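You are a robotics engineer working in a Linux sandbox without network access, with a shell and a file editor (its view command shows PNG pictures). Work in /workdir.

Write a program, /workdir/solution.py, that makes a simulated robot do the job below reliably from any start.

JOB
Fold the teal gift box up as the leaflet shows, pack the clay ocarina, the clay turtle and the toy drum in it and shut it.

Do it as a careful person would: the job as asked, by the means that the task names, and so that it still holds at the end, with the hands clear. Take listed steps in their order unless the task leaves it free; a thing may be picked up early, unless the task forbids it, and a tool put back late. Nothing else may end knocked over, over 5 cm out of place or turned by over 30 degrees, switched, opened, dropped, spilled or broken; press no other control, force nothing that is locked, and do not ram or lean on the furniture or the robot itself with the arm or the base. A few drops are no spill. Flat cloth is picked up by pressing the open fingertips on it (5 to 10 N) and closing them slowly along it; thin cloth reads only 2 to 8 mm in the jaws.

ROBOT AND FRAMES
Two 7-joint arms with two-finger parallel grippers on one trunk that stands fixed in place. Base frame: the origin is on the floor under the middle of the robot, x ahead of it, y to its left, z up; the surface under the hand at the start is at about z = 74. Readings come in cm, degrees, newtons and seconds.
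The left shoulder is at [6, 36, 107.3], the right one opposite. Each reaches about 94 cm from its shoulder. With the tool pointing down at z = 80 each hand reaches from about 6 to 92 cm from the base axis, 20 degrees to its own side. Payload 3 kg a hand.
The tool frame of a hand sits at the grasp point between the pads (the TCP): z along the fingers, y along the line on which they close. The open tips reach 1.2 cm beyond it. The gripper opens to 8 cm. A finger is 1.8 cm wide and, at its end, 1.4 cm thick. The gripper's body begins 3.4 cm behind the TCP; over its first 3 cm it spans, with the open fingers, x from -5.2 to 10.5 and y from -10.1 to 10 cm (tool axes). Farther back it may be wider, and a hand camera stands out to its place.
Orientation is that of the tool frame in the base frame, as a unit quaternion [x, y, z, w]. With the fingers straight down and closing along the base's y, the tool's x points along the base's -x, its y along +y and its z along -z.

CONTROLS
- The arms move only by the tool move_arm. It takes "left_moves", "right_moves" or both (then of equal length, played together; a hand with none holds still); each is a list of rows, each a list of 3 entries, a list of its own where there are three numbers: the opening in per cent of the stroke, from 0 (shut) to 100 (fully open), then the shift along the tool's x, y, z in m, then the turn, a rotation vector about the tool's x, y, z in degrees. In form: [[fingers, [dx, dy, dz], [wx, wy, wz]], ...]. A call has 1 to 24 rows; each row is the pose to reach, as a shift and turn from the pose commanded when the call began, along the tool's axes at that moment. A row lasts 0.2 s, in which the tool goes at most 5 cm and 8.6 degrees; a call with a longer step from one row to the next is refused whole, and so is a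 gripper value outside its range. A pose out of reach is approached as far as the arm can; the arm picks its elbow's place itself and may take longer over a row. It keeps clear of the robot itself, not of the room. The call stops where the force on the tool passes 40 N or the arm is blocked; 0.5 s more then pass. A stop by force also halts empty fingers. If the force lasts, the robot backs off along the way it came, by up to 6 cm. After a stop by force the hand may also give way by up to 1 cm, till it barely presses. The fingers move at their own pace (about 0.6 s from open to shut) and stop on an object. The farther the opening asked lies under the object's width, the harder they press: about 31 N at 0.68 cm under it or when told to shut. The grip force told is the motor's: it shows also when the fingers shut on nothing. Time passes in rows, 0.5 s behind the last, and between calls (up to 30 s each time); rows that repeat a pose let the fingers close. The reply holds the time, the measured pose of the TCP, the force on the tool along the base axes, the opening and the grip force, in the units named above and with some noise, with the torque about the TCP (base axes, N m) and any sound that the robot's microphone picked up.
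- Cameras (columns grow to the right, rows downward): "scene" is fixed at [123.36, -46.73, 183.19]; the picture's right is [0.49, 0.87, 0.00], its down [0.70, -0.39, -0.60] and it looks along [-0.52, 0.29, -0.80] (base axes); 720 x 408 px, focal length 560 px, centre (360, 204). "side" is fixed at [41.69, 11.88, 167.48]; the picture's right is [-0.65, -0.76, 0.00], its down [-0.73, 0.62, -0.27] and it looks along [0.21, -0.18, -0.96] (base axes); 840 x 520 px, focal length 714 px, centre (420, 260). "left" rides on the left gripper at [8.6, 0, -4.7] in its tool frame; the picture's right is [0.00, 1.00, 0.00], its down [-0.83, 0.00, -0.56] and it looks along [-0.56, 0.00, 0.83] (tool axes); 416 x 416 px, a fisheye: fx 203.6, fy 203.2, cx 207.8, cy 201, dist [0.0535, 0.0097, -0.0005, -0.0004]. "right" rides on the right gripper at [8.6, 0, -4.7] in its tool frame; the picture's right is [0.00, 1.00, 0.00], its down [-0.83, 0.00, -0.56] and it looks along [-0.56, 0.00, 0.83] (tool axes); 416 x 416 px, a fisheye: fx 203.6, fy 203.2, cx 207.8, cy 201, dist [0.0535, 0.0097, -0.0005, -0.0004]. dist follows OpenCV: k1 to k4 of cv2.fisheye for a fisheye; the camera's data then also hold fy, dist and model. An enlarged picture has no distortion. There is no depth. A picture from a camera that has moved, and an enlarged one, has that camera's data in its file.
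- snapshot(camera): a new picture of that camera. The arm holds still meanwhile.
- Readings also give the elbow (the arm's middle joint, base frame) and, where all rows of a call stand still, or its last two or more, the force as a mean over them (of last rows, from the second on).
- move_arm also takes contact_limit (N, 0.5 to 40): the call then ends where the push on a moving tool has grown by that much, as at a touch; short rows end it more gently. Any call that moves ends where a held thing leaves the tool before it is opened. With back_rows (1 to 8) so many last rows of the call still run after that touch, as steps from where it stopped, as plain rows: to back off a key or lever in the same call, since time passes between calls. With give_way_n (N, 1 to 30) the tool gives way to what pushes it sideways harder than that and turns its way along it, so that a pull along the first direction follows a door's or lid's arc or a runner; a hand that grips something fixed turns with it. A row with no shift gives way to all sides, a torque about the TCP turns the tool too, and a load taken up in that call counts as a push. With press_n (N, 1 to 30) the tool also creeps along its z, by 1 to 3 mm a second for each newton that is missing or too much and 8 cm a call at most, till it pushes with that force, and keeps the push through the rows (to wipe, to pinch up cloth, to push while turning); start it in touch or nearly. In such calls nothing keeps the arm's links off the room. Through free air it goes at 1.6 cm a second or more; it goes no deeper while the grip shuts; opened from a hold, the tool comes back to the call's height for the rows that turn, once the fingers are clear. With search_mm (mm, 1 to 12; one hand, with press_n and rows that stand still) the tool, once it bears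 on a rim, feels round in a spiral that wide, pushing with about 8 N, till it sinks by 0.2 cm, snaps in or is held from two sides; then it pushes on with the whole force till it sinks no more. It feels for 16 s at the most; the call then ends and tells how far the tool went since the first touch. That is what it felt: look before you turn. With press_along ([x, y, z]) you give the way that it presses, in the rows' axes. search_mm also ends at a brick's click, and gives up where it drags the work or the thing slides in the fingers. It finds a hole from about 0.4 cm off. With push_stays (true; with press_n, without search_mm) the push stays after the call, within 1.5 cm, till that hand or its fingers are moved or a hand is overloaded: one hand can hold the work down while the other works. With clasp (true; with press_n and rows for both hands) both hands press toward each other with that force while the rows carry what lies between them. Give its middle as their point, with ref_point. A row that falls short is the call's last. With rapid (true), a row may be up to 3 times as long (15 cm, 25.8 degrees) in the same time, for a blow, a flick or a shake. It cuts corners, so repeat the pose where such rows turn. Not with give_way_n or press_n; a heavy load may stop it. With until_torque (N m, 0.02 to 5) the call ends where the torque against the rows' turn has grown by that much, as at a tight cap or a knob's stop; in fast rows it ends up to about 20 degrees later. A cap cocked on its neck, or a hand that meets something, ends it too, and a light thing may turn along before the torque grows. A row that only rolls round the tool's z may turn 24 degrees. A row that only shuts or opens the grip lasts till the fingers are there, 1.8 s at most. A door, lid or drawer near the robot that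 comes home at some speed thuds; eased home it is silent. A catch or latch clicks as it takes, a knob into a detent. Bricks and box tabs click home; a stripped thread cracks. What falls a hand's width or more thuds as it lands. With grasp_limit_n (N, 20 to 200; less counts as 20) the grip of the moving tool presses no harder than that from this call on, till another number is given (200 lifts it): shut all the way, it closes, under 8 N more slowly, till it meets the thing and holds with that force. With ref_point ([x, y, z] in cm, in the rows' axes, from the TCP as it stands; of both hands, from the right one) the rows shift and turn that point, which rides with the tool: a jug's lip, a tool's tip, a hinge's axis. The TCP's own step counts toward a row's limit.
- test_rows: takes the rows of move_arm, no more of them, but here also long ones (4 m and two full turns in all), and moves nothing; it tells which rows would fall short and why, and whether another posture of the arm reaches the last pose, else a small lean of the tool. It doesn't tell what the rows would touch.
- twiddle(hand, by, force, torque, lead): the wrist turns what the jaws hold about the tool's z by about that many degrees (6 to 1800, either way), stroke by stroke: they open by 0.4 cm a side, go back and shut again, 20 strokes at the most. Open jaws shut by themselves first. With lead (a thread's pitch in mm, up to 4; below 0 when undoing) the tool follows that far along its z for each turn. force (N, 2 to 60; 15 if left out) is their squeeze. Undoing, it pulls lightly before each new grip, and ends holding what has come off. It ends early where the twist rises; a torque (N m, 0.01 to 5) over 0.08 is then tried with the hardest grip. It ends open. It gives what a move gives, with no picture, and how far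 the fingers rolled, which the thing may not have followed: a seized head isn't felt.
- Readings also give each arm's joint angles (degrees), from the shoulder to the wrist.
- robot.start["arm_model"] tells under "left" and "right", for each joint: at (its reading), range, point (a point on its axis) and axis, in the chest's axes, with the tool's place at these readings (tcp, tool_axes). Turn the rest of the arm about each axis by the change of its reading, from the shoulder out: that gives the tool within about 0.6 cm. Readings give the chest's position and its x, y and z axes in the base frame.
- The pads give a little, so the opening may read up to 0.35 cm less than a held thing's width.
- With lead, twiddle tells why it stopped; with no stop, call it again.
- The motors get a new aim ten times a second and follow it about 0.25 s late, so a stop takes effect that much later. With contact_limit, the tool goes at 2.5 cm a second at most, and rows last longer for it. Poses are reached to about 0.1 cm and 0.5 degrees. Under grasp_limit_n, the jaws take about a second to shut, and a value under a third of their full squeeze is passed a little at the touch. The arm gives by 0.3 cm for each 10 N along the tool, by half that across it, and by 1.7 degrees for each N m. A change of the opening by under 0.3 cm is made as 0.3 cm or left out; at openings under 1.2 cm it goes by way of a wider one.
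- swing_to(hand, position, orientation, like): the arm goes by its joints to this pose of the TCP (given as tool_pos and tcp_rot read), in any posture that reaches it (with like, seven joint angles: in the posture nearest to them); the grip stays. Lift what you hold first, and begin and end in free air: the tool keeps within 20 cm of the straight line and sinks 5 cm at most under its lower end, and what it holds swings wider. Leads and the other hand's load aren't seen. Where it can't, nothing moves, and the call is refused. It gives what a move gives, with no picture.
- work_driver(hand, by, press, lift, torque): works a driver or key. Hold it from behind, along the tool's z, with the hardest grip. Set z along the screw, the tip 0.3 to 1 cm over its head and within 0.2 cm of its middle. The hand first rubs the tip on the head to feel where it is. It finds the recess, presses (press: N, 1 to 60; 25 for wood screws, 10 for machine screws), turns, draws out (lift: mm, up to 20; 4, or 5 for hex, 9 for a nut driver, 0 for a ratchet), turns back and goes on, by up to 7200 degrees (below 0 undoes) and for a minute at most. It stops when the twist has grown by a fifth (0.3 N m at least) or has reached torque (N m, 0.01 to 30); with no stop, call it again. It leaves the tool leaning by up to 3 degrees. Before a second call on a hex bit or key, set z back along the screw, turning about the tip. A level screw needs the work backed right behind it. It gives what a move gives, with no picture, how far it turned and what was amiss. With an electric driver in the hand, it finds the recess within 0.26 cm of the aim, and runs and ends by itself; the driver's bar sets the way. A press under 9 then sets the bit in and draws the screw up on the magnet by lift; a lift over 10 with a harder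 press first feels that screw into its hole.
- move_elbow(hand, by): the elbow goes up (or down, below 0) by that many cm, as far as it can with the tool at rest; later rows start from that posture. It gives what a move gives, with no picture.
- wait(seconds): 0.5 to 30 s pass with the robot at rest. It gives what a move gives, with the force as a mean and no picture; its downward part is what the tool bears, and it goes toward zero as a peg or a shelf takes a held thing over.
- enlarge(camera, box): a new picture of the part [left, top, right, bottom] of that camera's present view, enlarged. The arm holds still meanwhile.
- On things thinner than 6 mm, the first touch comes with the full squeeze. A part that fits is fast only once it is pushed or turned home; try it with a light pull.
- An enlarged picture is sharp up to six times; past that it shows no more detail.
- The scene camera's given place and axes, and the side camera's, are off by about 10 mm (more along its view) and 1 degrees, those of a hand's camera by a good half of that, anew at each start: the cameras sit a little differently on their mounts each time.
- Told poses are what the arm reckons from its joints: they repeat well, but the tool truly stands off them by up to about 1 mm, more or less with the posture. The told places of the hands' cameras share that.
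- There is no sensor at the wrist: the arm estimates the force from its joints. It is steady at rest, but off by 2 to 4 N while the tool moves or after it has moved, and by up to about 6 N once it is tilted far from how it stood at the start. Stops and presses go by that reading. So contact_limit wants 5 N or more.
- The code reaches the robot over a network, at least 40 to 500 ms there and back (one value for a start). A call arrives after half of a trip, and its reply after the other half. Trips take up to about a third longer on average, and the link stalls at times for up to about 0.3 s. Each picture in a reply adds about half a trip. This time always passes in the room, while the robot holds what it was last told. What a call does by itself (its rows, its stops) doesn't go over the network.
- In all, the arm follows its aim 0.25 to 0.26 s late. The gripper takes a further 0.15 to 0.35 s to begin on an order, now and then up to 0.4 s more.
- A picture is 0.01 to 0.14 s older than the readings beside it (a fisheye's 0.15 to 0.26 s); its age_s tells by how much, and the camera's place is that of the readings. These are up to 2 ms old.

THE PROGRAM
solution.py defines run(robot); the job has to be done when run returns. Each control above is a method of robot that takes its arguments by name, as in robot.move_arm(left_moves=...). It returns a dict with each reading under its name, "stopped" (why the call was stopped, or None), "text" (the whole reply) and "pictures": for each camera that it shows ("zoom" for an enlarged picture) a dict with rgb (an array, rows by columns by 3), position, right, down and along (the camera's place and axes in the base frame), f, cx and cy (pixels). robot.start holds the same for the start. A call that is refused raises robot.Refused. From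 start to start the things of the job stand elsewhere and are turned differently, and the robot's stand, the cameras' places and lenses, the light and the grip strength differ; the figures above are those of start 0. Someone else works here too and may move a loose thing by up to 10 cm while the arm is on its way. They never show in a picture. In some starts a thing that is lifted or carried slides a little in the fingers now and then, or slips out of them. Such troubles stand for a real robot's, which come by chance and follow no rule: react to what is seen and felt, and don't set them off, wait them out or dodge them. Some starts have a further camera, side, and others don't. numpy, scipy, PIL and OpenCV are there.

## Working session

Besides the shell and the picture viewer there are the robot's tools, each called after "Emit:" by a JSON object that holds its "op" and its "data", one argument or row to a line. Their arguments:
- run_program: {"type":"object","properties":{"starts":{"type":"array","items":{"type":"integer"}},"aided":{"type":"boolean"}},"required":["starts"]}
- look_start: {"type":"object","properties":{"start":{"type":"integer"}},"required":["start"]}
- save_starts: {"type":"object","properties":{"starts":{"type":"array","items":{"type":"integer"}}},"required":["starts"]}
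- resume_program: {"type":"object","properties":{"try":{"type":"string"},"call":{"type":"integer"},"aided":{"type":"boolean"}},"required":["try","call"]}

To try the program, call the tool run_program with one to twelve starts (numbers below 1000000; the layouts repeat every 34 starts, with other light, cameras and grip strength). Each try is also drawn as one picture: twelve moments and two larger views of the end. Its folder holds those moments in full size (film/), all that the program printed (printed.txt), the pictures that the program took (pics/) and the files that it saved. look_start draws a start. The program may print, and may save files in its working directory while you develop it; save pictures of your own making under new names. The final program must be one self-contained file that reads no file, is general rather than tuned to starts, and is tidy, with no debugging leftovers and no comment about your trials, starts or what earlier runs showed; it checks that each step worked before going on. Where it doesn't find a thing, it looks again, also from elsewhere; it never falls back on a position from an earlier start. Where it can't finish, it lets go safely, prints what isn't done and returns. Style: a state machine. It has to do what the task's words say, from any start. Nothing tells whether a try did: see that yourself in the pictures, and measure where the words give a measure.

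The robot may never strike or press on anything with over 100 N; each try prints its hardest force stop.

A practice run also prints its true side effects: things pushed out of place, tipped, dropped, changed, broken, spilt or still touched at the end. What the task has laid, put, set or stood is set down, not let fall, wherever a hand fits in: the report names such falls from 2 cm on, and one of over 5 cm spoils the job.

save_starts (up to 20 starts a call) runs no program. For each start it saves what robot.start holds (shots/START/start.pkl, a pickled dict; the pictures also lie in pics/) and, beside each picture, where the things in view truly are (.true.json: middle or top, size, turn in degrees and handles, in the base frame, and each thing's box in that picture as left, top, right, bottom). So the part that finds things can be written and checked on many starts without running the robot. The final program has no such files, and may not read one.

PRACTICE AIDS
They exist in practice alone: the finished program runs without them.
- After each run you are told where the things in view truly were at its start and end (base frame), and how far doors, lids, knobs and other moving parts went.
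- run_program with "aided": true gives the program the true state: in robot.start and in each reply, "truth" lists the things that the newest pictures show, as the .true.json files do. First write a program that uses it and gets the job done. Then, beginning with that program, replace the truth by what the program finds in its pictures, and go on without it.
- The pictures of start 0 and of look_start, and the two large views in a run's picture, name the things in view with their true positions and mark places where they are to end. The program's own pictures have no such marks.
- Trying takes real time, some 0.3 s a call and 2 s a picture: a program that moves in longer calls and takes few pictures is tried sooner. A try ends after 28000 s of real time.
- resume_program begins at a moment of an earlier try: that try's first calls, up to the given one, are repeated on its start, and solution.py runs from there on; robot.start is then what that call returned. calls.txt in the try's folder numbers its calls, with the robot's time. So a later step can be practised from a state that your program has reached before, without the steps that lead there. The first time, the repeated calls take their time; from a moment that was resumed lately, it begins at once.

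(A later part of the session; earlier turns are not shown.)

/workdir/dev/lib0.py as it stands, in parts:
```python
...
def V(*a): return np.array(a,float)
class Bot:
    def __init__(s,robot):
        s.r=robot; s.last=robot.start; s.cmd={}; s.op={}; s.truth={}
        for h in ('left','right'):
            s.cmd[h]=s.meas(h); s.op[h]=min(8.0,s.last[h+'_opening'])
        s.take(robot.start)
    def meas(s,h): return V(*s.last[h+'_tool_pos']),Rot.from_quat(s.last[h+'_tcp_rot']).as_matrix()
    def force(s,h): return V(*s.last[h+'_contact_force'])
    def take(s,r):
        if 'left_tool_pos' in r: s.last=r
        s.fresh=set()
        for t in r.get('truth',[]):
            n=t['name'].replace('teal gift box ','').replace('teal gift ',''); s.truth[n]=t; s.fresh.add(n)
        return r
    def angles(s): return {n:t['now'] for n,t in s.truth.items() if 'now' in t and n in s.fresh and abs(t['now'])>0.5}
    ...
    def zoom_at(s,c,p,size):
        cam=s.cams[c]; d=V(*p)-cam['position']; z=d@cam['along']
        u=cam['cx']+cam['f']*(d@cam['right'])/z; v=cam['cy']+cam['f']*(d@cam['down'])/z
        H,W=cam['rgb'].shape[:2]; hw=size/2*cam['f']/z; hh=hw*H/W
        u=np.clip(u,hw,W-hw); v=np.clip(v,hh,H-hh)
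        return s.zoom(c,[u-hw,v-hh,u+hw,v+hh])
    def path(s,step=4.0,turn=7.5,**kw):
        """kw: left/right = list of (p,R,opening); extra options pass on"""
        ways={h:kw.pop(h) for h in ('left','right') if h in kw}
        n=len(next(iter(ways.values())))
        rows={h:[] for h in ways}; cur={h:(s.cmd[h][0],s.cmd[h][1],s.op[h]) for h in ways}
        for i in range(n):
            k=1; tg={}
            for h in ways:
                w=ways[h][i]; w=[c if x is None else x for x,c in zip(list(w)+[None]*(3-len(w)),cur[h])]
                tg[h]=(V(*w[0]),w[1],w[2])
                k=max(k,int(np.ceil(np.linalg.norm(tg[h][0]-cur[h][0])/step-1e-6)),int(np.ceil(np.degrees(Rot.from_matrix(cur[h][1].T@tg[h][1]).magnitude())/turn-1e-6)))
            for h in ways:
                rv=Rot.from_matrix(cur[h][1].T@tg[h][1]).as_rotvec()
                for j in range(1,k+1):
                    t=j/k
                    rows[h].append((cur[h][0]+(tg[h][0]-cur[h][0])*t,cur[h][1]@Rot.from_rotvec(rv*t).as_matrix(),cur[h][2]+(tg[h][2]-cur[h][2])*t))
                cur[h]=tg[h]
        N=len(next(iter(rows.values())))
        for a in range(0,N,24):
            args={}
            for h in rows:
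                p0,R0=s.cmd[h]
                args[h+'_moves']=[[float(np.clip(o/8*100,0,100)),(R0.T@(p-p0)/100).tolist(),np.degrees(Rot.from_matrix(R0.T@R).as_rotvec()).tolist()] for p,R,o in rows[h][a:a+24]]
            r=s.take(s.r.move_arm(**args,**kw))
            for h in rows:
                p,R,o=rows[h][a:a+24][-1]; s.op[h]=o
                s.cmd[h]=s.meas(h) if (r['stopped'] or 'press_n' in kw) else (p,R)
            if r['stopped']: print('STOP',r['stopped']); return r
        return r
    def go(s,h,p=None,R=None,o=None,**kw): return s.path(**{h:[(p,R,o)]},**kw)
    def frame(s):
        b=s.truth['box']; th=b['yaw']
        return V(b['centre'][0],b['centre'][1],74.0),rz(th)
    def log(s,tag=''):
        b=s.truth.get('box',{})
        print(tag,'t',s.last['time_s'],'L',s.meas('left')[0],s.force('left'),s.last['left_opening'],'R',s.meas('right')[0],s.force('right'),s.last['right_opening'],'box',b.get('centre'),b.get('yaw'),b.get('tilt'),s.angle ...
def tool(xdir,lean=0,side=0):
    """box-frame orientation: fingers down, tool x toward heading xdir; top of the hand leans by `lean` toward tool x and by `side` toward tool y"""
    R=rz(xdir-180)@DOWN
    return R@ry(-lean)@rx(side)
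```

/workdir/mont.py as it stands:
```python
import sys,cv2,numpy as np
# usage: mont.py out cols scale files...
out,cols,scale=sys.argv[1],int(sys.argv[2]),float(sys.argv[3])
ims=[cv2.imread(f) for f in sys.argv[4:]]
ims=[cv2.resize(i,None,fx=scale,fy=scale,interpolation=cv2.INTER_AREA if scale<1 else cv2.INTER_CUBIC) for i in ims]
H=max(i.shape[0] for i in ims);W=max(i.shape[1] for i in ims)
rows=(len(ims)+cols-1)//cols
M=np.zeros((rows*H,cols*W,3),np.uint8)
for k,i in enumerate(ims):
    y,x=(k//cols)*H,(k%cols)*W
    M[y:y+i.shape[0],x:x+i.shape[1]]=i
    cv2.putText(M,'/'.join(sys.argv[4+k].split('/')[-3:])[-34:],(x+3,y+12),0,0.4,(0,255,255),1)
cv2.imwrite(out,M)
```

```bash
cd /workdir; sed -i "s/print('STOP',r\['stopped'\])/print('STOP',r['stopped'][:70])/" dev/lib0.py; cat > dev/e4.py <<'E'
def run(robot):
    B=Bot(robot); B.cams=robot.start['pictures']
    c,F=B.frame()
    W=lambda *p:c+F@V(*p)
    RL=F@tool(90,10,-20); Rb=tool(270,12,-4); RR=F@Rb
    print(tool(90,10,-20))
    k=V(0,-4,1.25)
    T=lambda *p:W(*p)-RR@k
    Y=-4.5
    B.go('right',B.cmd['right'][0]+V(-10,-10,0))
    B.path(left=[(B.cmd['left'][0]+V(0,0,8),None,0),(W(0,8,35),F@tool(180),0),(W(3.5,6,25),RL,0),(W(3.5,5.5,3),RL,0)])
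    B.go('left',W(3.5,5.5,0.5),contact_limit=5,step=0.3)
    B.path(left=[(None,)]*4,press_n=12,push_stays=True,press_along=(RL.T@V(0,0,-1)).tolist()); B.log('held')
    B.path(right=[(T(13.3,Y-5,15),RR,8),(T(13.3,Y,2),RR,8)])
    c,F=B.frame()
    B.go('right',T(13.3,Y,-1),contact_limit=5,step=0.3); B.log('touch table')
    z0=(B.meas('right')[0]+RR@k)[2]-74; print(z0)
    B.go('right',T(12.45,Y,z0+0.02))
    def P(a,r=4.8):
        if a<=45: return T(7.65+r*np.cos(np.radians(a)),Y,z0+0.02+r*np.sin(np.radians(a)))
        r=4.8-min(1,(a-45)/30)*0.8
        return T(7.65+r*np.cos(np.radians(a))+0.14*np.sin(np.radians(a)),Y,0.14+r*np.sin(np.radians(a))-0.14*np.cos(np.radians(a)))
    def arc(a0,a1):
        B.path(right=[(P(a),) for a in np.linspace(a0,a1,int(abs(a1-a0)/5)+1)[1:]]); B.log('a %d'%a1); print(B.last['right_torque'])
    arc(0,15); arc(15,30); arc(30,45); arc(45,60); arc(60,90); B.zoom_at('scene',W(6,0,2),30)
    arc(90,70);arc(70,50);arc(50,30)
    arc(30,90); arc(90,120); B.zoom_at('scene',W(6,0,2),30); arc(120,90); arc(90,60); arc(60,45)
    arc(45,120);arc(120,150); B.zoom_at('scene',W(6,0,2),30); arc(150,120); arc(120,90); arc(90,60)
    B.take(robot.wait(seconds=20)); B.log()
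E
cat dev/lib0.py dev/e4.py > solution.py
```

```text
(no output)
```

Emit:
{"op": "run_program", "data": {
  "starts": [25],
  "aided": true
}}

```text
start 25: the program ran to its end; ended at 70 s after 30 calls; force stops 0; side effects: gift box is still touched; picture: runs/007_start25/film.png
truly, at the start (base frame, cm): teal gift box middle [46.8, -8.3, 74.1], turned -80.0 degrees; clay ocarina middle [81.4, 6.2, 75.1], turned -26.0 degrees; teal gift box inside top [47.0, -8.3, 74.3], turned -80.0 degrees; clay turtle middle [67.4, 13.1, 75.1], turned -11.0 degrees; toy drum middle [41.9, 10.4, 75.1], turned 178.0 degrees; leaflet middle [59.0, 32.2, 87.3], turned 1.0 degrees; teal gift box right side middle [48.5, -18.4, 74.1], turned to -0.0 degrees (shut 90.0, open 0.0); teal gift box right back ear middle [58.1, -16.8, 74.1], turned to 0.0 degrees (shut 90.0, open 0.0); teal gift box left back ear middle [54.6, 3.4, 74.1], turned to 0.0 degrees (shut 90.0, open 0.0); teal gift box right front ear middle [38.9, -20.0, 74.1], turned to -0.0 degrees (shut 90.0, open 0.0); teal gift box left side middle [45.1, 1.7, 74.1], turned to -0.0 degrees (shut 90.0, open 0.0); teal gift box right lid wing middle [67.3, -14.1, 74.1], turned to 0.0 degrees (shut 90.0, open 0.0); teal gift box back wall middle [56.4, -6.7, 74.1], turned to -0.0 degrees (shut 90.0, open 0.0); teal gift box left lid wing middle [64.3, 3.9, 74.1], turned to 0.0 degrees (shut 90.0, open 0.0); teal gift box front wall middle [37.2, -10.0, 74.1], turned to -0.0 degrees (shut 90.0, open 0.0); teal gift box left front ear middle [35.5, 0.1, 74.1], turned to -0.0 degrees (shut 90.0, open 0.0)
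truly, at the end (base frame, cm): teal gift box middle [47.0, -8.2, 74.1], turned -81.0 degrees; clay ocarina middle [81.4, 6.2, 75.1], turned -26.0 degrees; teal gift box inside top [47.2, -8.2, 74.3], turned -81.0 degrees; clay turtle middle [67.4, 13.1, 75.1], turned -11.0 degrees; toy drum middle [41.9, 10.4, 75.1], turned 178.0 degrees; teal gift box back wall middle [56.6, -6.8, 74.1], turned to 0.0 degrees (shut 90.0, open 0.0); teal gift box right side middle [48.5, -18.3, 74.2], turned to 0.2 degrees (shut 90.0, open 0.0); teal gift box right back ear middle [58.1, -16.9, 74.2], turned to 0.0 degrees (shut 90.0, open 0.0); teal gift box right front ear middle [38.9, -19.8, 74.2], turned to 0.0 degrees (shut 90.0, open 0.0); teal gift box front wall middle [37.4, -9.7, 74.2], turned to -0.0 degrees (shut 90.0, open 0.0); teal gift box wall top middle [34.5, -10.1, 74.2], turned to 0.0 degrees (shut 90.0, open 0.0); teal gift box inner wall middle [31.7, -10.5, 74.2], turned to -0.0 degrees (shut 90.0, open 0.0); teal gift box lid middle [65.7, -5.4, 74.2], turned to -0.0 degrees (shut 90.0, open 0.0); teal gift box left back ear middle [55.1, 3.3, 74.2], turned to 0.0 degrees (shut 90.0, open 0.0); teal gift box left side middle [45.5, 1.9, 74.2], turned to 0.0 degrees (shut 90.0, open 0.0); teal gift box right lid wing middle [67.4, -14.4, 74.1], turned to 0.0 degrees (shut 90.0, open 0.0)
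truly, parts that move: teal gift box right side turns from 90 (shut) to 0 (open) degrees: -0 at the start, -0 to 0.2 on the way, 0.2 at the end; teal gift box right back ear turns from 90 (shut) to 0 (open) degrees: 0 at the start, 0 to 0 on the way, 0 at the end; teal gift box left back ear turns from 90 (shut) to 0 (open) degrees: 0 at the start, 0 to 0 on the way, 0 at the end; teal gift box right front ear turns from 90 (shut) to 0 (open) degrees: -0 at the start, -0 to -0 on the way, 0 at the end; teal gift box left side turns from 90 (shut) to 0 (open) degrees: -0 at the start, -0 to -0 on the way, 0 at the end; teal gift box right lid wing turns from 90 (shut) to 0 (open) degrees: 0 at the start, 0 to 0 on the way, 0 at the end; teal gift box back wall turns from 90 (shut) to 0 (open) degrees: -0 at the start, -0 to -0 on the way, 0 at the end; teal gift box left lid wing turns from 90 (shut) to 0 (open) degrees: 0 at the start, 0 to 0 on the way, -0 at the end
] [-1.4 -0.3 11.1] 0.0 R [ 43.3  -15.04  79.33] [-1.6  1.1  1.2] 8.01 box [47.0, -8.2, 74.1] -81.0 0 {}
[-0.19, -0.22, 0.05]
a 90 t 26.5 L [ 52.94 -10.77  75.73] [-1.5  0.  11.6] 0.0 R [ 42.89 -12.92  79.67] [-0.5 -0.3  1.9] 8.01 box [47.0, -8.2, 74.1] -81.0 0 {}
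[-0.05, -0.17, -0.06]
a 70 t 28.4 L [ 52.95 -10.77  75.74] [-1.8  0.8 11.8] 0.0 R [ 43.16 -14.33  79.44] [-0.2  0.7 -1.4] 8.01 box [47.0, -8.2, 74.1] -81.0 0 {}
[-0.15, -0.04, -0.01]
a 50 t 30.0 L [ 52.95 -10.78  75.73] [-1.4  0.4 11.8] 0.0 R [ 43.42 -15.8   79.09] [-1.5  0.3  0.9] 8.01 box [47.0, -8.2, 74.1] -81.0 0 {}
[-0.17, -0.19, 0.08]
a 30 t 31.5 L [ 52.95 -10.78  75.74] [-1.6 -0.1 11.5] 0.0 R [ 43.55 -16.9   78.16] [-0.9 -0.7  0.2] 8.01 box [47.0, -8.2, 74.1] -81.0 0 {}
[0.0, -0.05, 0.11]
a 90 t 34.7 L [ 52.96 -10.79  75.74] [-1.  -0.6 11. ] 0.0 R [ 42.9  -12.98  79.64] [-1.8 -0.6  0.6] 8.01 box [47.0, -8.2, 74.1] -81.0 0 {}
[0.04, -0.27, 0.15]
a 120 t 35.6 L [ 52.96 -10.79  75.74] [-1.1 -0.3 10.9] 0.0 R [ 42.92 -12.88  79.61] [-2.7 -0.9  0.2] 8.01 box [47.0, -8.2, 74.1] -81.0 0 {}
[0.06, -0.42, 0.07]
a 90 t 37.1 L [ 52.96 -10.79  75.74] [-0.8 -0.3 11.1] 0.0 R [ 42.88 -12.98  79.66] [-2.2 -1.3  0.9] 8.01 box [47.0, -8.2, 74.1] -81.0 0 {}
[0.08, -0.25, -0.02]
a 60 t 39.0 L [ 52.96 -10.79  75.73] [-1.  -0.6 11.5] 0.0 R [ 43.25 -15.12  79.46] [-0.6  0.6  0.2] 8.01 box [47.0, -8.2, 74.1] -81.0 0 {}
[-0.14, -0.05, -0.02]
a 45 t 40.4 L [ 52.96 -10.79  75.72] [-0.7 -1.5 11.9] 0.0 R [ 43.45 -16.19  79.16] [-1.8  0.8  0.2] 8.01 box [47.0, -8.2, 74.1] -81.0 0 {}
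[-0.18, -0.17, 0.11]
a 120 t 42.7 L [ 52.96 -10.79  75.72] [-0.7 -1.3 12.4] 0.0 R [ 42.97 -13.7   79.51] [-1.   1.  -0.4] 8.01 box [47.0, -8.2, 74.1] -81.0 0 {}
[-0.1, -0.16, -0.06]
a 150 t 44.5 L [ 52.96 -10.79  75.72] [-0.3 -1.4 12. ] 0.0 R [ 42.83 -12.77  78.92] [0.5 1.3 0.8] 8.01 box [47.0, -8.2, 74.1] -81.0 0 {}
[-0.2, 0.0, 0.07]
a 120 t 46.4 L [ 52.96 -10.79  75.72] [-0.5 -1.7 12. ] 0.0 R [ 42.96 -13.3   79.55] [-1.1  0.9  0.9] 8.01 box [47.0, -8.2, 74.1] -81.0 0 {}
[-0.14, -0.01, -0.01]
a 90 t 47.4 L [ 52.96 -10.79  75.72] [-0.5 -1.5 12.1] 0.0 R [ 42.95 -13.29  79.54] [-1.   1.   0.8] 8.01 box [47.0, -8.2, 74.1] -81.0 0 {}
[-0.14, -0.01, -0.02]
a 60 t 49.3 L [ 52.96 -10.79  75.72] [-0.5 -1.5 12.3] 0.0 R [ 43.34 -15.46  79.36] [-2.3  0.9  0.6] 8.01 box [47.0, -8.2, 74.1] -81.0 0 {}
[-0.21, -0.16, -0.08]
 t 70.0 L [ 52.96 -10.79  75.72] [-0.6 -1.5 12.2] 0.0 R [ 43.33 -15.45  79.35] [-2.4  1.1  0.6] 8.01 box [47.0, -8.2, 74.1] -81.0 0 {}
```

```bash
cd /workdir; head -22 runs/007_start25/printed.txt | cut -c1-190; python3 mont.py v/a.png 2 1.0 $(ls runs/007_start25/pics/*zoom*.png | head -1) runs/007_start25/film/04*
```

```text
[[-0.    0.94  0.34]
 [ 0.98  0.06 -0.16]
 [-0.17  0.34 -0.93]]
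STOP stopped in row 6 (left hand): the force on the tool changed by as much
held t 13.0 L [ 52.8  -10.78  75.75] [-3.2  1.3 11.2] 0.0 R [ 43.88 -36.55 106.02] [-1.5  0.5  1.6] 8.01 box [46.8, -8.3, 74.1] -80.0 0 {}
STOP stopped in row 8 (right hand): the force on the tool changed by as muc
touch table t 18.3 L [ 52.84 -10.8   75.74] [-3.7  1.4 12.1] 0.0 R [ 43.65 -18.41  75.75] [-1.7 -0.2  0.1] 8.01 box [46.9, -8.4, 74.1] -80.0 0 {}
0.2573653873612045
a 15 t 20.5 L [ 52.93 -10.75  75.72] [-1.4  0.9 11.7] 0.0 R [ 43.62 -17.38  76.93] [-1.8  0.   0. ] 8.01 box [47.0, -8.2, 74.1] -81.0 0 {}
[-0.04, -0.13, -0.09]
a 30 t 21.9 L [ 52.93 -10.75  75.72] [-1.3  0.3 11.4] 0.0 R [ 43.61 -16.93  78.1 ] [-0.7  0.3  0.6] 8.01 box [47.0, -8.2, 74.1] -81.0 0 {}
[-0.11, -0.1, -0.09]
a 45 t 23.2 L [ 52.94 -10.76  75.73] [-1.5  0.1 11.5] 0.0 R [ 43.45 -16.14  79.09] [-1.8  0.3  0.6] 8.01 box [47.0, -8.2, 74.1] -81.0 0 {}
[-0.04, -0.31, -0.01]
a 60 t 24.6 L [ 52.94 -10.76  75.73] [-1.4 -0.3 11.1] 0.0 R [ 43.3  -15.04  79.33] [-1.6  1.1  1.2] 8.01 box [47.0, -8.2, 74.1] -81.0 0 {}
[-0.19, -0.22, 0.05]
a 90 t 26.5 L [ 52.94 -10.77  75.73] [-1.5  0.  11.6] 0.0 R [ 42.89 -12.92  79.67] [-0.5 -0.3  1.9] 8.01 box [47.0, -8.2, 74.1] -81.0 0 {}
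[-0.05, -0.17, -0.06]
a 70 t 28.4 L [ 52.95 -10.77  75.74] [-1.8  0.8 11.8] 0.0 R [ 43.16 -14.33  79.44] [-0.2  0.7 -1.4] 8.01 box [47.0, -8.2, 74.1] -81.0 0 {}
[-0.15, -0.04, -0.01]
a 50 t 30.0 L [ 52.95 -10.78  75.73] [-1.4  0.4 11.8] 0.0 R [ 43.42 -15.8   79.09] [-1.5  0.3  0.9] 8.01 box [47.0, -8.2, 74.1] -81.0 0 {}
[-0.17, -0.19, 0.08]
```

View /workdir/v/a.png

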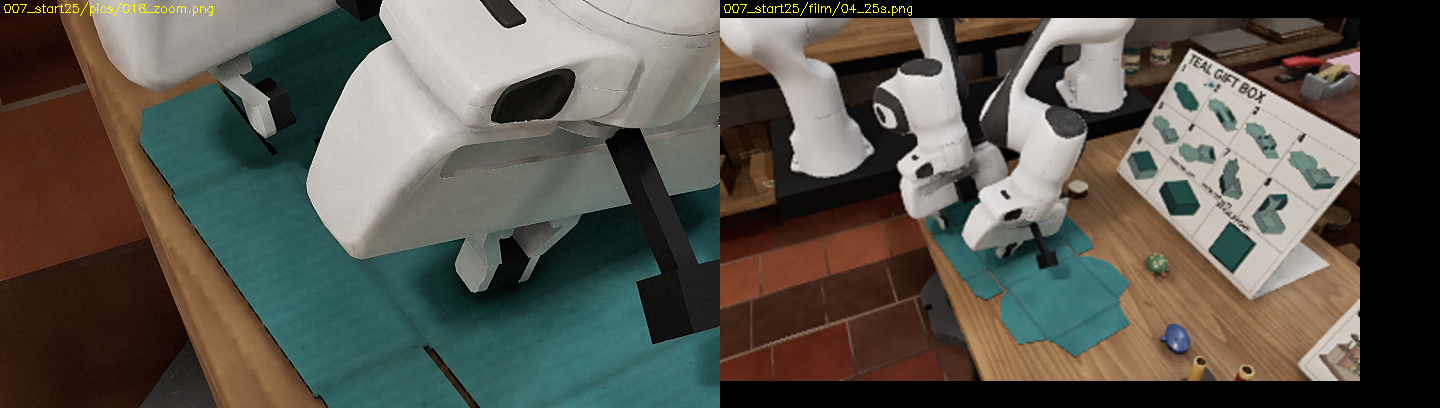

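```bash
cd /workdir; python3 - <<'E'
s=open('dev/lib0.py').read()
s=s.replace("class Bot:","LOG=open('log.txt','w',buffering=1)\ndef print(*a): LOG.write(' '.join(str(x) for x in a)+'\\n')\nclass Bot:")
s=s.replace("            if r['stopped']: print(","            ex=[l for l in r['text'].split('\\n') if not l.startswith(('time_s','left_','right_','chest','left joints','right joints','stopped in'))]\n            if ex: print('  TEXT',str(ex)[:330])\n            if r['stopped']: print(")
s=s.replace("print(tag,'t',s.last['time_s'],'L',s.meas('left')[0],s.force('left'),s.last['left_opening'],'R',s.meas('right')[0],s.force('right'),s.last['right_opening'],'box',b.get('centre'),b.get('yaw'),b.get('tilt'),s.angles())",
"c,F=s.frame(); f=lambda v:' '.join('%.2f'%x for x in v); g=lambda v:' '.join('%.0f'%x for x in v)\n        print(tag,'t%.0f'%s.last['time_s'],*['%s(%s|%s|%.1f)'%(h[0].upper(),f((s.meas(h)[0]-c)@F),g(s.force(h)@F),s.last[h+'_opening']) for h in ('left','right')],'box',*b.get('centre'),b.get('yaw'),b.get('tilt'),' '.join('%s=%.0f'%(''.join(w[0] for w in n.split()),a) for n,a in sorted(s.angles().items())))")
open('dev/lib0.py','w').write(s)
E
cat > dev/e5.py <<'E'
def run(robot):
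    B=Bot(robot); B.cams=robot.start['pictures']
    c,F=B.frame()
    W=lambda *p:c+F@V(*p)
    RL=F@tool(180,20)
    w=4.0
    def T(x,z,roll,w=w):
        R=F@tool(270,0,-roll)
        return (W(x,0,z)-R@V(0,-w/2,1.25),R,w)
    B.path(left=[(B.cmd['left'][0]+V(0,0,8),None,0),(W(-4,0,25),RL,0),(W(-4,0,3),RL,0)],right=[(B.cmd['right'][0]+V(0,0,3),None,8),T(16,25,4),T(16,2,4)])
    B.go('left',W(-4,0,0.5),contact_limit=5,step=0.3)
    B.path(left=[(None,)]*4,press_n=20,push_stays=True,press_along=(RL.T@V(0,0,-1)).tolist()); B.log('held')
    c,F=B.frame()
    B.path(right=[T(13.2,1,4)])
    B.path(right=[T(13.2,-1,4)],contact_limit=5,step=0.3); B.log('touch table')
    z0=(B.meas('right')[0]+B.meas('right')[1]@V(0,-w/2,1.25))[2]-74; print(z0)
    B.path(right=[T(12.45,z0+0.02,4)]); B.log('push')
    def P(a,r=4.8):
        s,co=np.sin(np.radians(a)),np.cos(np.radians(a))
        roll=4+min(a,60)*0.5
        if a<=40: return T(7.65+r*co,z0+0.02+r*s,roll)
        r=4.8-min(1,(a-40)/30)*0.5
        return T(7.65+r*co+0.14*s,0.14+r*s-0.14*co,roll)
    def arc(a0,a1):
        B.path(right=[P(a) for a in np.linspace(a0,a1,int(abs(a1-a0)/5)+1)[1:]]); B.log('a %d'%a1)
    arc(0,15); arc(15,30); arc(30,45); arc(45,60); arc(60,90); B.zoom_at('scene',W(6,0,2),30)
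    arc(90,70);arc(70,50);arc(50,30)
    arc(30,90); arc(90,120); B.zoom_at('scene',W(6,0,2),30); arc(120,90); arc(90,60); arc(60,45)
    arc(45,120);arc(120,150); B.zoom_at('scene',W(6,0,2),30); arc(150,120); arc(120,90); arc(90,60)
    B.take(robot.wait(seconds=20)); B.log()
E
cat dev/lib0.py dev/e5.py > solution.py
cat > last.sh <<'E'
#!/bin/bash
# prints the log of the newest run
d=$(ls -d runs/* | sort -V | tail -${2:-1} | head -1); echo $d; tail -${1:-80} $d/log.txt | cut -c1-${3:-260}
E
chmod +x last.sh
```

```text
(no output)
```

Emit:
{"op": "run_program", "data": {
  "starts": [25],
  "aided": true
}}

```text
start 25: the program ran to its end; ended at 68 s after 28 calls; force stops 0; side effects: gift box is still touched; picture: runs/008_start25/film.png
truly, at the start (base frame, cm): teal gift box middle [46.8, -8.3, 74.1], turned -80.0 degrees; clay ocarina middle [81.4, 6.2, 75.1], turned -26.0 degrees; teal gift box inside top [47.0, -8.3, 74.3], turned -80.0 degrees; clay turtle middle [67.4, 13.1, 75.1], turned -11.0 degrees; toy drum middle [41.9, 10.4, 75.1], turned 178.0 degrees; leaflet middle [59.0, 32.2, 87.3], turned 1.0 degrees; teal gift box right side middle [48.5, -18.4, 74.1], turned to -0.0 degrees (shut 90.0, open 0.0); teal gift box right back ear middle [58.1, -16.8, 74.1], turned to 0.0 degrees (shut 90.0, open 0.0); teal gift box left back ear middle [54.6, 3.4, 74.1], turned to 0.0 degrees (shut 90.0, open 0.0); teal gift box right front ear middle [38.9, -20.0, 74.1], turned to -0.0 degrees (shut 90.0, open 0.0); teal gift box left side middle [45.1, 1.7, 74.1], turned to -0.0 degrees (shut 90.0, open 0.0); teal gift box right lid wing middle [67.3, -14.1, 74.1], turned to 0.0 degrees (shut 90.0, open 0.0); teal gift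 box back wall middle [56.4, -6.7, 74.1], turned to -0.0 degrees (shut 90.0, open 0.0); teal gift box left lid wing middle [64.3, 3.9, 74.1], turned to 0.0 degrees (shut 90.0, open 0.0); teal gift box front wall middle [37.2, -10.0, 74.1], turned to -0.0 degrees (shut 90.0, open 0.0); teal gift box left front ear middle [35.5, 0.1, 74.1], turned to -0.0 degrees (shut 90.0, open 0.0)
truly, at the end (base frame, cm): teal gift box middle [47.0, -8.4, 74.1], turned -81.0 degrees; clay ocarina middle [81.4, 6.2, 75.1], turned -26.0 degrees; teal gift box inside top [47.1, -8.4, 74.3], turned -81.0 degrees; clay turtle middle [67.4, 13.1, 75.1], turned -11.0 degrees; toy drum middle [41.9, 10.4, 75.1], turned 178.0 degrees; teal gift box right side middle [48.6, -18.5, 74.2], turned to 0.4 degrees (shut 90.0, open 0.0); teal gift box left side middle [45.3, 1.7, 74.1], turned to 0.0 degrees (shut 90.0, open 0.0); teal gift box front wall middle [37.4, -10.0, 74.2], turned to 0.0 degrees (shut 90.0, open 0.0); teal gift box back wall middle [56.6, -6.8, 74.1], turned to 0.0 degrees (shut 90.0, open 0.0); teal gift box right back ear middle [58.2, -16.9, 74.2], turned to 0.0 degrees (shut 90.0, open 0.0); teal gift box right front ear middle [39.0, -20.1, 74.2], turned to 0.0 degrees (shut 90.0, open 0.0); teal gift box left front ear middle [35.7, 0.0, 74.2], turned to -0.0 degrees (shut 90.0, open 0.0); teal gift box left back ear middle [54.8, 3.2, 74.1], turned to 0.0 degrees (shut 90.0, open 0.0); teal gift box wall top middle [34.5, -10.5, 74.2], turned to -0.0 degrees (shut 90.0, open 0.0); teal gift box inner wall middle [31.7, -11.0, 74.2], turned to -0.0 degrees (shut 90.0, open 0.0); teal gift box lid middle [65.6, -5.3, 74.2], turned to -0.0 degrees (shut 90.0, open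 0.0)
truly, parts that move: teal gift box right side turns from 90 (shut) to 0 (open) degrees: -0 at the start, -0 to 0.4 on the way, 0.4 at the end; teal gift box right back ear turns from 90 (shut) to 0 (open) degrees: 0 at the start, 0 to 0 on the way, 0 at the end; teal gift box left back ear turns from 90 (shut) to 0 (open) degrees: 0 at the start, 0 to 0 on the way, 0 at the end; teal gift box right front ear turns from 90 (shut) to 0 (open) degrees: -0 at the start, -0 to -0 on the way, 0 at the end; teal gift box left side turns from 90 (shut) to 0 (open) degrees: -0 at the start, -0 to -0 on the way, 0 at the end; teal gift box right lid wing turns from 90 (shut) to 0 (open) degrees: 0 at the start, 0 to 0 on the way, 0 at the end; teal gift box back wall turns from 90 (shut) to 0 (open) degrees: -0 at the start, -0 to -0 on the way, 0 at the end; teal gift box left lid wing turns from 90 (shut) to 0 (open) degrees: 0 at the start, 0 to 0 on the way, 0 at the end
```

```bash
cd /workdir; ./last.sh
```

```text
runs/008_start25
STOP stopped in row 7 (left hand): the force on the tool changed by as much
held t8 L(-4.04 0.00 1.72|-4 -5 19|0.0) R(14.08 -0.06 3.42|-0 -1 1|4.0) box 46.8 -8.3 74.1 -80.0 0 
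STOP stopped in row 5 (right hand): the force on the tool changed by as muc
touch table t11 L(-4.06 -0.09 1.72|-4 -5 20|0.0) R(11.30 -0.18 1.49|0 -1 1|4.0) box 46.9 -8.3 74.1 -80.0 0 
0.10236883821997367
push t12 L(-4.05 -0.09 1.72|-4 -4 19|0.0) R(10.78 -0.03 1.53|8 -0 2|4.1) box 46.9 -8.3 74.1 -80.0 0 
a 15 t13 L(-4.06 -0.09 1.72|-4 -5 19|0.0) R(10.59 -0.07 2.98|-1 1 1|4.0) box 46.9 -8.3 74.1 -80.0 0 
a 30 t15 L(-4.05 -0.08 1.72|-5 -4 20|0.0) R(10.29 -0.04 4.36|0 -1 0|4.0) box 46.9 -8.3 74.1 -80.0 0 
a 45 t16 L(-4.05 -0.08 1.72|-3 -4 19|0.0) R(9.81 -0.02 5.39|-0 -1 0|4.0) box 46.9 -8.3 74.1 -80.0 0 
a 60 t17 L(-4.14 -0.05 1.72|-4 -4 19|0.0) R(8.95 -0.04 6.06|-0 -0 0|4.0) box 46.9 -8.4 74.1 -80.0 0 
a 90 t19 L(-4.14 -0.05 1.72|-3 -4 19|0.0) R(6.71 -0.03 6.60|-0 -1 2|4.0) box 46.9 -8.4 74.1 -80.0 0 
a 70 t21 L(-4.13 -0.04 1.72|-3 -4 19|0.0) R(8.12 -0.07 6.29|-2 -0 0|4.0) box 46.9 -8.4 74.1 -80.0 0 
a 50 t23 L(-4.13 -0.04 1.72|-2 -3 19|0.0) R(9.43 -0.06 5.60|-1 1 -0|4.0) box 46.9 -8.4 74.1 -80.0 0 
a 30 t24 L(-4.13 -0.04 1.72|-2 -4 21|0.0) R(10.29 -0.02 4.32|-2 -1 1|4.0) box 46.9 -8.4 74.1 -80.0 0 
a 90 t28 L(-4.09 -0.01 1.72|-2 -3 19|0.0) R(6.72 -0.03 6.59|-0 1 0|4.0) box 46.9 -8.4 74.1 -80.0 0 
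a 120 t30 L(-4.09 -0.01 1.72|-2 -3 20|0.0) R(4.57 -0.07 6.09|-0 -0 1|4.0) box 46.9 -8.4 74.1 -80.0 0 
a 90 t32 L(-4.09 0.00 1.72|-2 -3 19|0.0) R(6.75 -0.04 6.63|0 1 -1|4.0) box 46.9 -8.4 74.1 -80.0 0 
a 60 t34 L(-4.08 -0.00 1.72|-3 -3 19|0.0) R(8.93 -0.01 6.10|-1 0 -0|4.0) box 46.9 -8.4 74.1 -80.0 0 
a 45 t35 L(-4.08 0.01 1.72|-3 -4 21|0.0) R(9.72 -0.08 5.41|0 -1 1|4.0) box 46.9 -8.4 74.1 -80.0 0 
a 120 t39 L(-4.08 0.01 1.72|-2 -3 19|0.0) R(4.51 -0.09 6.05|-1 -0 0|4.0) box 46.9 -8.4 74.1 -80.0 0 
a 150 t41 L(-4.07 0.02 1.72|-3 -4 21|0.0) R(2.88 -0.08 4.60|-1 -1 1|4.0) box 46.9 -8.4 74.1 -80.0 0 
a 120 t43 L(-4.07 0.02 1.72|-3 -3 21|0.0) R(4.52 -0.01 6.07|0 0 -0|4.0) box 46.9 -8.4 74.1 -80.0 0 
a 90 t45 L(-4.07 -0.04 1.72|-3 -4 21|0.0) R(6.70 0.02 6.62|-2 -1 1|4.0) box 46.9 -8.4 74.1 -81.0 0 
a 60 t47 L(-4.06 -0.05 1.72|-3 -3 22|0.0) R(8.93 0.10 6.08|-2 -1 0|4.0) box 46.9 -8.4 74.1 -81.0 0 
 t68 L(-4.08 -0.12 1.70|-0 -2 20|0.0) R(8.91 0.01 6.08|-2 -1 0|4.0) box 47.0 -8.4 74.1 -81.0 0 
```

```bash
cd /workdir; cat > dev/e6.py <<'E'
def run(robot):
    B=Bot(robot); B.cams=robot.start['pictures']
    c,F=B.frame()
    W=lambda *p:c+F@V(*p)
    RL=F@tool(180,20)
    def mk(kind,a,w):
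        if kind=='pad': R=tool(270,0,-a); k=V(0,-w/2,1.25)
        if kind=='side': R=tool(0,a); k=V(-0.9,0,1.25)
        if kind=='back': R=tool(270,0,-a); k=V(0,1.4,1.25)
        R=F@R
        return (lambda x,z:(W(x,0,z)-R@k,R,w)),k
    T,k=mk('pad',4,8)
    B.path(left=[(B.cmd['left'][0]+V(0,0,8),None,0),(W(-5,0,25),RL,0),(W(-5,0,3),RL,0)],right=[(B.cmd['right'][0]+V(0,0,3),None,8),T(16,25),T(16,2)])
    B.go('left',W(-5,0,0.5),contact_limit=5,step=0.3)
    B.path(left=[(None,)]*4,press_n=20,push_stays=True,press_along=(RL.T@V(0,0,-1)).tolist()); B.log('held')
    for kind,a,w,push in (('side',-3,0,.2),('side',-3,0,.45),('side',8,0,.3),('back',-3,0,.25),('back',5,0,.3),('pad',2.3,8,.2),('pad',2.3,8,.4),('pad',4,4,.2)):
        print('==',kind,a,w,push)
        c,F=B.frame(); T,k=mk(kind,a,w)
        B.path(right=[T(13.3,1.5),T(13.3,0.6)])
        B.path(right=[T(13.3,-1)],contact_limit=5,step=0.3)
        z0=(B.meas('right')[0]+B.meas('right')[1]@k)[2]-74; print('z0 %.2f'%z0)
        B.path(right=[T(12.78-push,z0-0.05)]); B.log('push')
        r=5.13-push
        P=lambda a:T(7.65+r*np.cos(np.radians(a)),z0-0.05+r*np.sin(np.radians(a)))
        B.path(right=[P(2),P(4),P(6)]); B.log('6')
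        B.path(right=[P(8),P(10),P(12)]); B.log('12')
        B.path(right=[T(13.5,1.2),T(13.5,3)]); B.log('off')
        if B.truth['right side']['now']>0.7:
            T2,_=mk('side',0,0)
            B.path(right=[T2(11,3),T2(11,1)]); B.path(right=[T2(11,-1)],contact_limit=10,step=0.3); B.log('flatten'); B.path(right=[T2(11,2)]); B.log('flat')
E
sed -i "s/if r\['stopped'\]: print('STOP',r\['stopped'\]\[:70\]); return r/if r['stopped']:\n                if 'as much' not in r['stopped']: print('STOP',r['stopped'][:170])\n                return r/; s/'%s=%.0f'/'%s=%.1f'/" dev/lib0.py; cat dev/lib0.py dev/e6.py > solution.py
```

```text
(no output)
```

Emit:
{"op": "run_program", "data": {
  "starts": [25],
  "aided": true
}}

```text
start 25: the program ran to its end; ended at 84 s after 57 calls; force stops 0; side effects: gift box is still touched; picture: runs/009_start25/film.png
truly, at the start (base frame, cm): teal gift box middle [46.8, -8.3, 74.1], turned -80.0 degrees; clay ocarina middle [81.4, 6.2, 75.1], turned -26.0 degrees; teal gift box inside top [47.0, -8.3, 74.3], turned -80.0 degrees; clay turtle middle [67.4, 13.1, 75.1], turned -11.0 degrees; toy drum middle [41.9, 10.4, 75.1], turned 178.0 degrees; leaflet middle [59.0, 32.2, 87.3], turned 1.0 degrees; teal gift box right side middle [48.5, -18.4, 74.1], turned to -0.0 degrees (shut 90.0, open 0.0); teal gift box right back ear middle [58.1, -16.8, 74.1], turned to 0.0 degrees (shut 90.0, open 0.0); teal gift box left back ear middle [54.6, 3.4, 74.1], turned to 0.0 degrees (shut 90.0, open 0.0); teal gift box right front ear middle [38.9, -20.0, 74.1], turned to -0.0 degrees (shut 90.0, open 0.0); teal gift box left side middle [45.1, 1.7, 74.1], turned to -0.0 degrees (shut 90.0, open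 0.0); teal gift box right lid wing middle [67.3, -14.1, 74.1], turned to 0.0 degrees (shut 90.0, open 0.0); teal gift box back wall middle [56.4, -6.7, 74.1], turned to -0.0 degrees (shut 90.0, open 0.0); teal gift box left lid wing middle [64.3, 3.9, 74.1], turned to 0.0 degrees (shut 90.0, open 0.0); teal gift box front wall middle [37.2, -10.0, 74.1], turned to -0.0 degrees (shut 90.0, open 0.0); teal gift box left front ear middle [35.5, 0.1, 74.1], turned to -0.0 degrees (shut 90.0, open 0.0)
truly, at the end (base frame, cm): teal gift box middle [47.0, -8.4, 74.1], turned -81.0 degrees; clay ocarina middle [81.4, 6.2, 75.1], turned -26.0 degrees; teal gift box inside top [47.1, -8.4, 74.3], turned -81.0 degrees; clay turtle middle [67.4, 13.1, 75.1], turned -11.0 degrees; toy drum middle [41.9, 10.4, 75.1], turned 178.0 degrees; teal gift box right side middle [48.6, -18.5, 74.1], turned to -0.0 degrees (shut 90.0, open 0.0); teal gift box left side middle [45.3, 1.7, 74.2], turned to 0.0 degrees (shut 90.0, open 0.0); teal gift box right front ear middle [39.0, -20.0, 74.2], turned to 0.2 degrees (shut 90.0, open 0.0); teal gift box right back ear middle [58.1, -16.9, 74.2], turned to 0.1 degrees (shut 90.0, open 0.0); teal gift box front wall middle [37.3, -9.9, 74.2], turned to 0.0 degrees (shut 90.0, open 0.0); teal gift box left front ear middle [35.7, 0.1, 74.2], turned to 0.0 degrees (shut 90.0, open 0.0); teal gift box back wall middle [56.6, -6.8, 74.1], turned to 0.0 degrees (shut 90.0, open 0.0); teal gift box left back ear middle [54.9, 3.2, 74.2], turned to 0.0 degrees (shut 90.0, open 0.0); teal gift box wall top middle [34.5, -10.4, 74.2], turned to -0.0 degrees (shut 90.0, open 0.0); teal gift box inner wall middle [31.7, -10.9, 74.2], turned to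 -0.0 degrees (shut 90.0, open 0.0); teal gift box right lid wing middle [67.4, -14.3, 74.2], turned to 0.0 degrees (shut 90.0, open 0.0)
truly, parts that move: teal gift box right side turns from 90 (shut) to 0 (open) degrees: -0 at the start, -0 to 10.6 on the way, -0 at the end; teal gift box right back ear turns from 90 (shut) to 0 (open) degrees: 0 at the start, 0 to 0.1 on the way, 0.1 at the end; teal gift box left back ear turns from 90 (shut) to 0 (open) degrees: 0 at the start, 0 to 0 on the way, 0 at the end; teal gift box right front ear turns from 90 (shut) to 0 (open) degrees: -0 at the start, -0 to 0.2 on the way, 0.2 at the end; teal gift box left side turns from 90 (shut) to 0 (open) degrees: -0 at the start, -0 to -0 on the way, 0 at the end; teal gift box right lid wing turns from 90 (shut) to 0 (open) degrees: 0 at the start, 0 to 0 on the way, 0 at the end; teal gift box back wall turns from 90 (shut) to 0 (open) degrees: -0 at the start, -0 to -0 on the way, 0 at the end; teal gift box left lid wing turns from 90 (shut) to 0 (open) degrees: 0 at the start, 0 to 0 on the way, 0 at the end
```

```bash
cd /workdir; ./last.sh | sed 's/L([^)]*)//'
```

```text
runs/009_start25
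held t8  R(12.09 -0.06 3.55|0 -1 1|8.0) box 46.8 -8.3 74.1 -80.0 0 
== side -3 0 0.2
z0 0.00
push t14  R(13.61 -0.00 1.30|5 -1 2|0.0) box 46.9 -8.3 74.1 -80.0 0 
6 t16  R(13.60 -0.04 1.70|6 -1 -1|0.0) box 46.9 -8.3 74.1 -80.0 0 rs=4.2
12 t17  R(13.33 -0.01 2.27|-0 -1 0|0.0) box 46.9 -8.3 74.1 -80.0 0 rs=0.8
off t18  R(14.32 -0.04 4.30|0 -1 0|0.0) box 46.9 -8.4 74.1 -80.0 0 rs=0.8
flatten t21  R(11.84 -0.07 1.55|-0 -1 1|0.0) box 46.9 -8.4 74.1 -80.0 0 
flat t22  R(11.80 -0.01 3.25|-1 -0 1|0.0) box 46.9 -8.4 74.1 -80.0 0 
== side -3 0 0.45
z0 -0.01
push t26  R(13.50 0.03 1.30|8 1 5|0.0) box 46.9 -8.4 74.1 -80.0 0 
6 t27  R(13.59 0.02 1.70|7 0 0|0.0) box 46.9 -8.3 74.1 -80.0 0 rs=4.4
12 t28  R(13.19 -0.02 2.23|0 -0 -0|0.0) box 46.9 -8.3 74.1 -80.0 0 
off t30  R(14.47 0.16 4.31|-0 -1 1|0.0) box 46.9 -8.3 74.1 -81.0 0 
== side 8 0 0.3
z0 0.25
push t33  R(13.82 0.15 1.34|8 -1 2|0.0) box 46.9 -8.3 74.1 -81.0 0 
6 t35  R(13.46 0.04 1.74|-0 -2 1|0.0) box 46.9 -8.3 74.1 -81.0 0 
12 t36  R(13.29 0.08 2.30|-1 -1 -0|0.0) box 46.9 -8.4 74.1 -81.0 0 
off t37  R(14.51 0.02 4.10|-0 -1 -0|0.0) box 46.9 -8.4 74.1 -81.0 0 
== back -3 0 0.25
z0 -0.00
push t43  R(13.93 0.01 1.31|3 -0 2|0.0) box 46.9 -8.4 74.1 -81.0 0 
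6 t45  R(13.94 0.01 1.69|2 -1 -1|0.0) box 46.9 -8.4 74.1 -81.0 0 rs=4.2
12 t46  R(13.86 0.02 2.21|2 -0 -1|0.0) box 46.9 -8.4 74.2 -81.0 0 rs=10.2
off t47  R(14.80 -0.05 4.31|-1 -1 -0|0.0) box 46.9 -8.4 74.1 -81.0 0 
== back 5 0 0.3
z0 0.13
push t51  R(14.10 0.04 1.35|4 -3 4|0.0) box 46.9 -8.4 74.1 -81.0 0 
6 t52  R(14.09 0.03 1.69|4 0 0|0.0) box 46.9 -8.4 74.1 -81.0 0 rs=4.2
12 t54  R(14.04 0.02 2.17|2 0 -2|0.0) box 46.9 -8.4 74.2 -81.0 0 rs=9.7
off t55  R(15.00 0.05 4.14|-1 -0 0|0.0) box 46.9 -8.4 74.1 -81.0 0 
== pad 2.3 8 0.2
z0 0.08
push t59  R(8.76 0.08 1.49|3 -0 4|8.0) box 46.9 -8.4 74.1 -81.0 0 
6 t60  R(8.74 0.07 1.88|2 -1 1|8.0) box 46.9 -8.4 74.1 -81.0 0 rs=4.3
12 t62  R(8.57 0.12 2.44|-0 -1 2|8.0) box 46.9 -8.4 74.1 -81.0 0 
off t63  R(9.61 0.04 4.33|-0 -0 0|8.0) box 46.9 -8.4 74.1 -81.0 0 
== pad 2.3 8 0.4
z0 0.06
push t66  R(8.71 -0.02 1.42|7 -1 2|8.0) box 46.9 -8.4 74.1 -81.0 0 
6 t68  R(8.69 -0.06 1.81|6 -1 -1|8.0) box 46.9 -8.4 74.1 -81.0 0 rs=4.5
12 t69  R(8.63 -0.06 2.33|8 0 -2|8.0) box 46.9 -8.4 74.1 -81.0 0 rs=10.6
off t70  R(9.49 -0.05 4.40|-1 0 0|8.0) box 46.9 -8.4 74.1 -81.0 0 
== pad 4 4 0.2
z0 0.12
push t74  R(10.76 0.03 1.49|5 -2 2|4.1) box 46.9 -8.4 74.1 -81.0 0 
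6 t75  R(10.62 0.06 1.94|-1 -2 0|4.0) box 46.9 -8.4 74.1 -81.0 0 rs=1.1
12 t77  R(10.52 0.05 2.46|-1 -0 -1|4.0) box 46.9 -8.4 74.1 -81.0 0 rs=1.1
off t78  R(11.59 -0.02 4.28|-0 -0 1|4.0) box 46.9 -8.4 74.1 -81.0 0 rs=1.1
flatten t83  R(11.91 -0.12 1.55|-1 -1 2|0.0) box 47.0 -8.4 74.1 -81.0 0 
flat t84  R(11.86 -0.09 3.22|-2 -2 1|0.0) box 47.0 -8.4 74.1 -81.0 0 
```

```bash
cd /workdir; cat > dev/e7.py <<'E'
def run(robot):
    B=Bot(robot); B.cams=robot.start['pictures']
    c,F=B.frame()
    W=lambda *p:c+F@V(*p)
    RL=F@tool(180,20)
    k=V(0,1.25,1.25)
    def T(x,z,roll):
        R=F@tool(270,0,-roll)
        return (W(x,0,z)-R@k,R,0)
    B.path(left=[(B.cmd['left'][0]+V(0,0,8),None,0),(W(-3,0,25),RL,0),(W(-3,0,3),RL,0)],right=[(B.cmd['right'][0]+V(0,0,3),None,0),T(16,25,0),T(16,2,0)])
    B.go('left',W(-3,0,0.5),contact_limit=5,step=0.3)
    B.path(left=[(None,)]*4,press_n=15,push_stays=True,press_along=(RL.T@V(0,0,-1)).tolist()); B.log('held')
    c,F=B.frame()
    B.path(right=[T(13.2,0.6,0)])
    B.path(right=[T(13.2,-1,0)],contact_limit=5,step=0.3); B.log('touch table')
    z0=(B.meas('right')[0]+B.meas('right')[1]@k)[2]-74-0.05; print(z0)
    B.path(right=[T(12.55,z0,0)]); B.log('push')
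    def P(a):
        s,co=np.sin(np.radians(a)),np.cos(np.radians(a))
        roll=np.interp(a,[10,50],[0,35])
        r=np.interp(a,[0,30,70],[4.9,4.85,4.3])
        return T(7.65+r*co+0.15*s,0.15+r*s-0.15*co,roll)
    def arc(a0,a1):
        B.path(right=[P(a) for a in np.linspace(a0,a1,int(abs(a1-a0)/3)+1)[1:]]); B.log('a %d'%a1)
    arc(0,15); arc(15,30); arc(30,45); arc(45,20); arc(20,60); arc(60,90); B.zoom_at('scene',W(6,0,2),30)
    arc(90,70);arc(70,50);arc(50,30)
    arc(30,90); arc(90,120); B.zoom_at('scene',W(6,0,2),30); arc(120,90); arc(90,60); arc(60,45)
    arc(45,120);arc(120,150); B.zoom_at('scene',W(6,0,2),30); arc(150,120); arc(120,90); arc(90,60)
    B.take(robot.wait(seconds=20)); B.log()
E
cat dev/lib0.py dev/e7.py > solution.py
```

```text
(no output)
```

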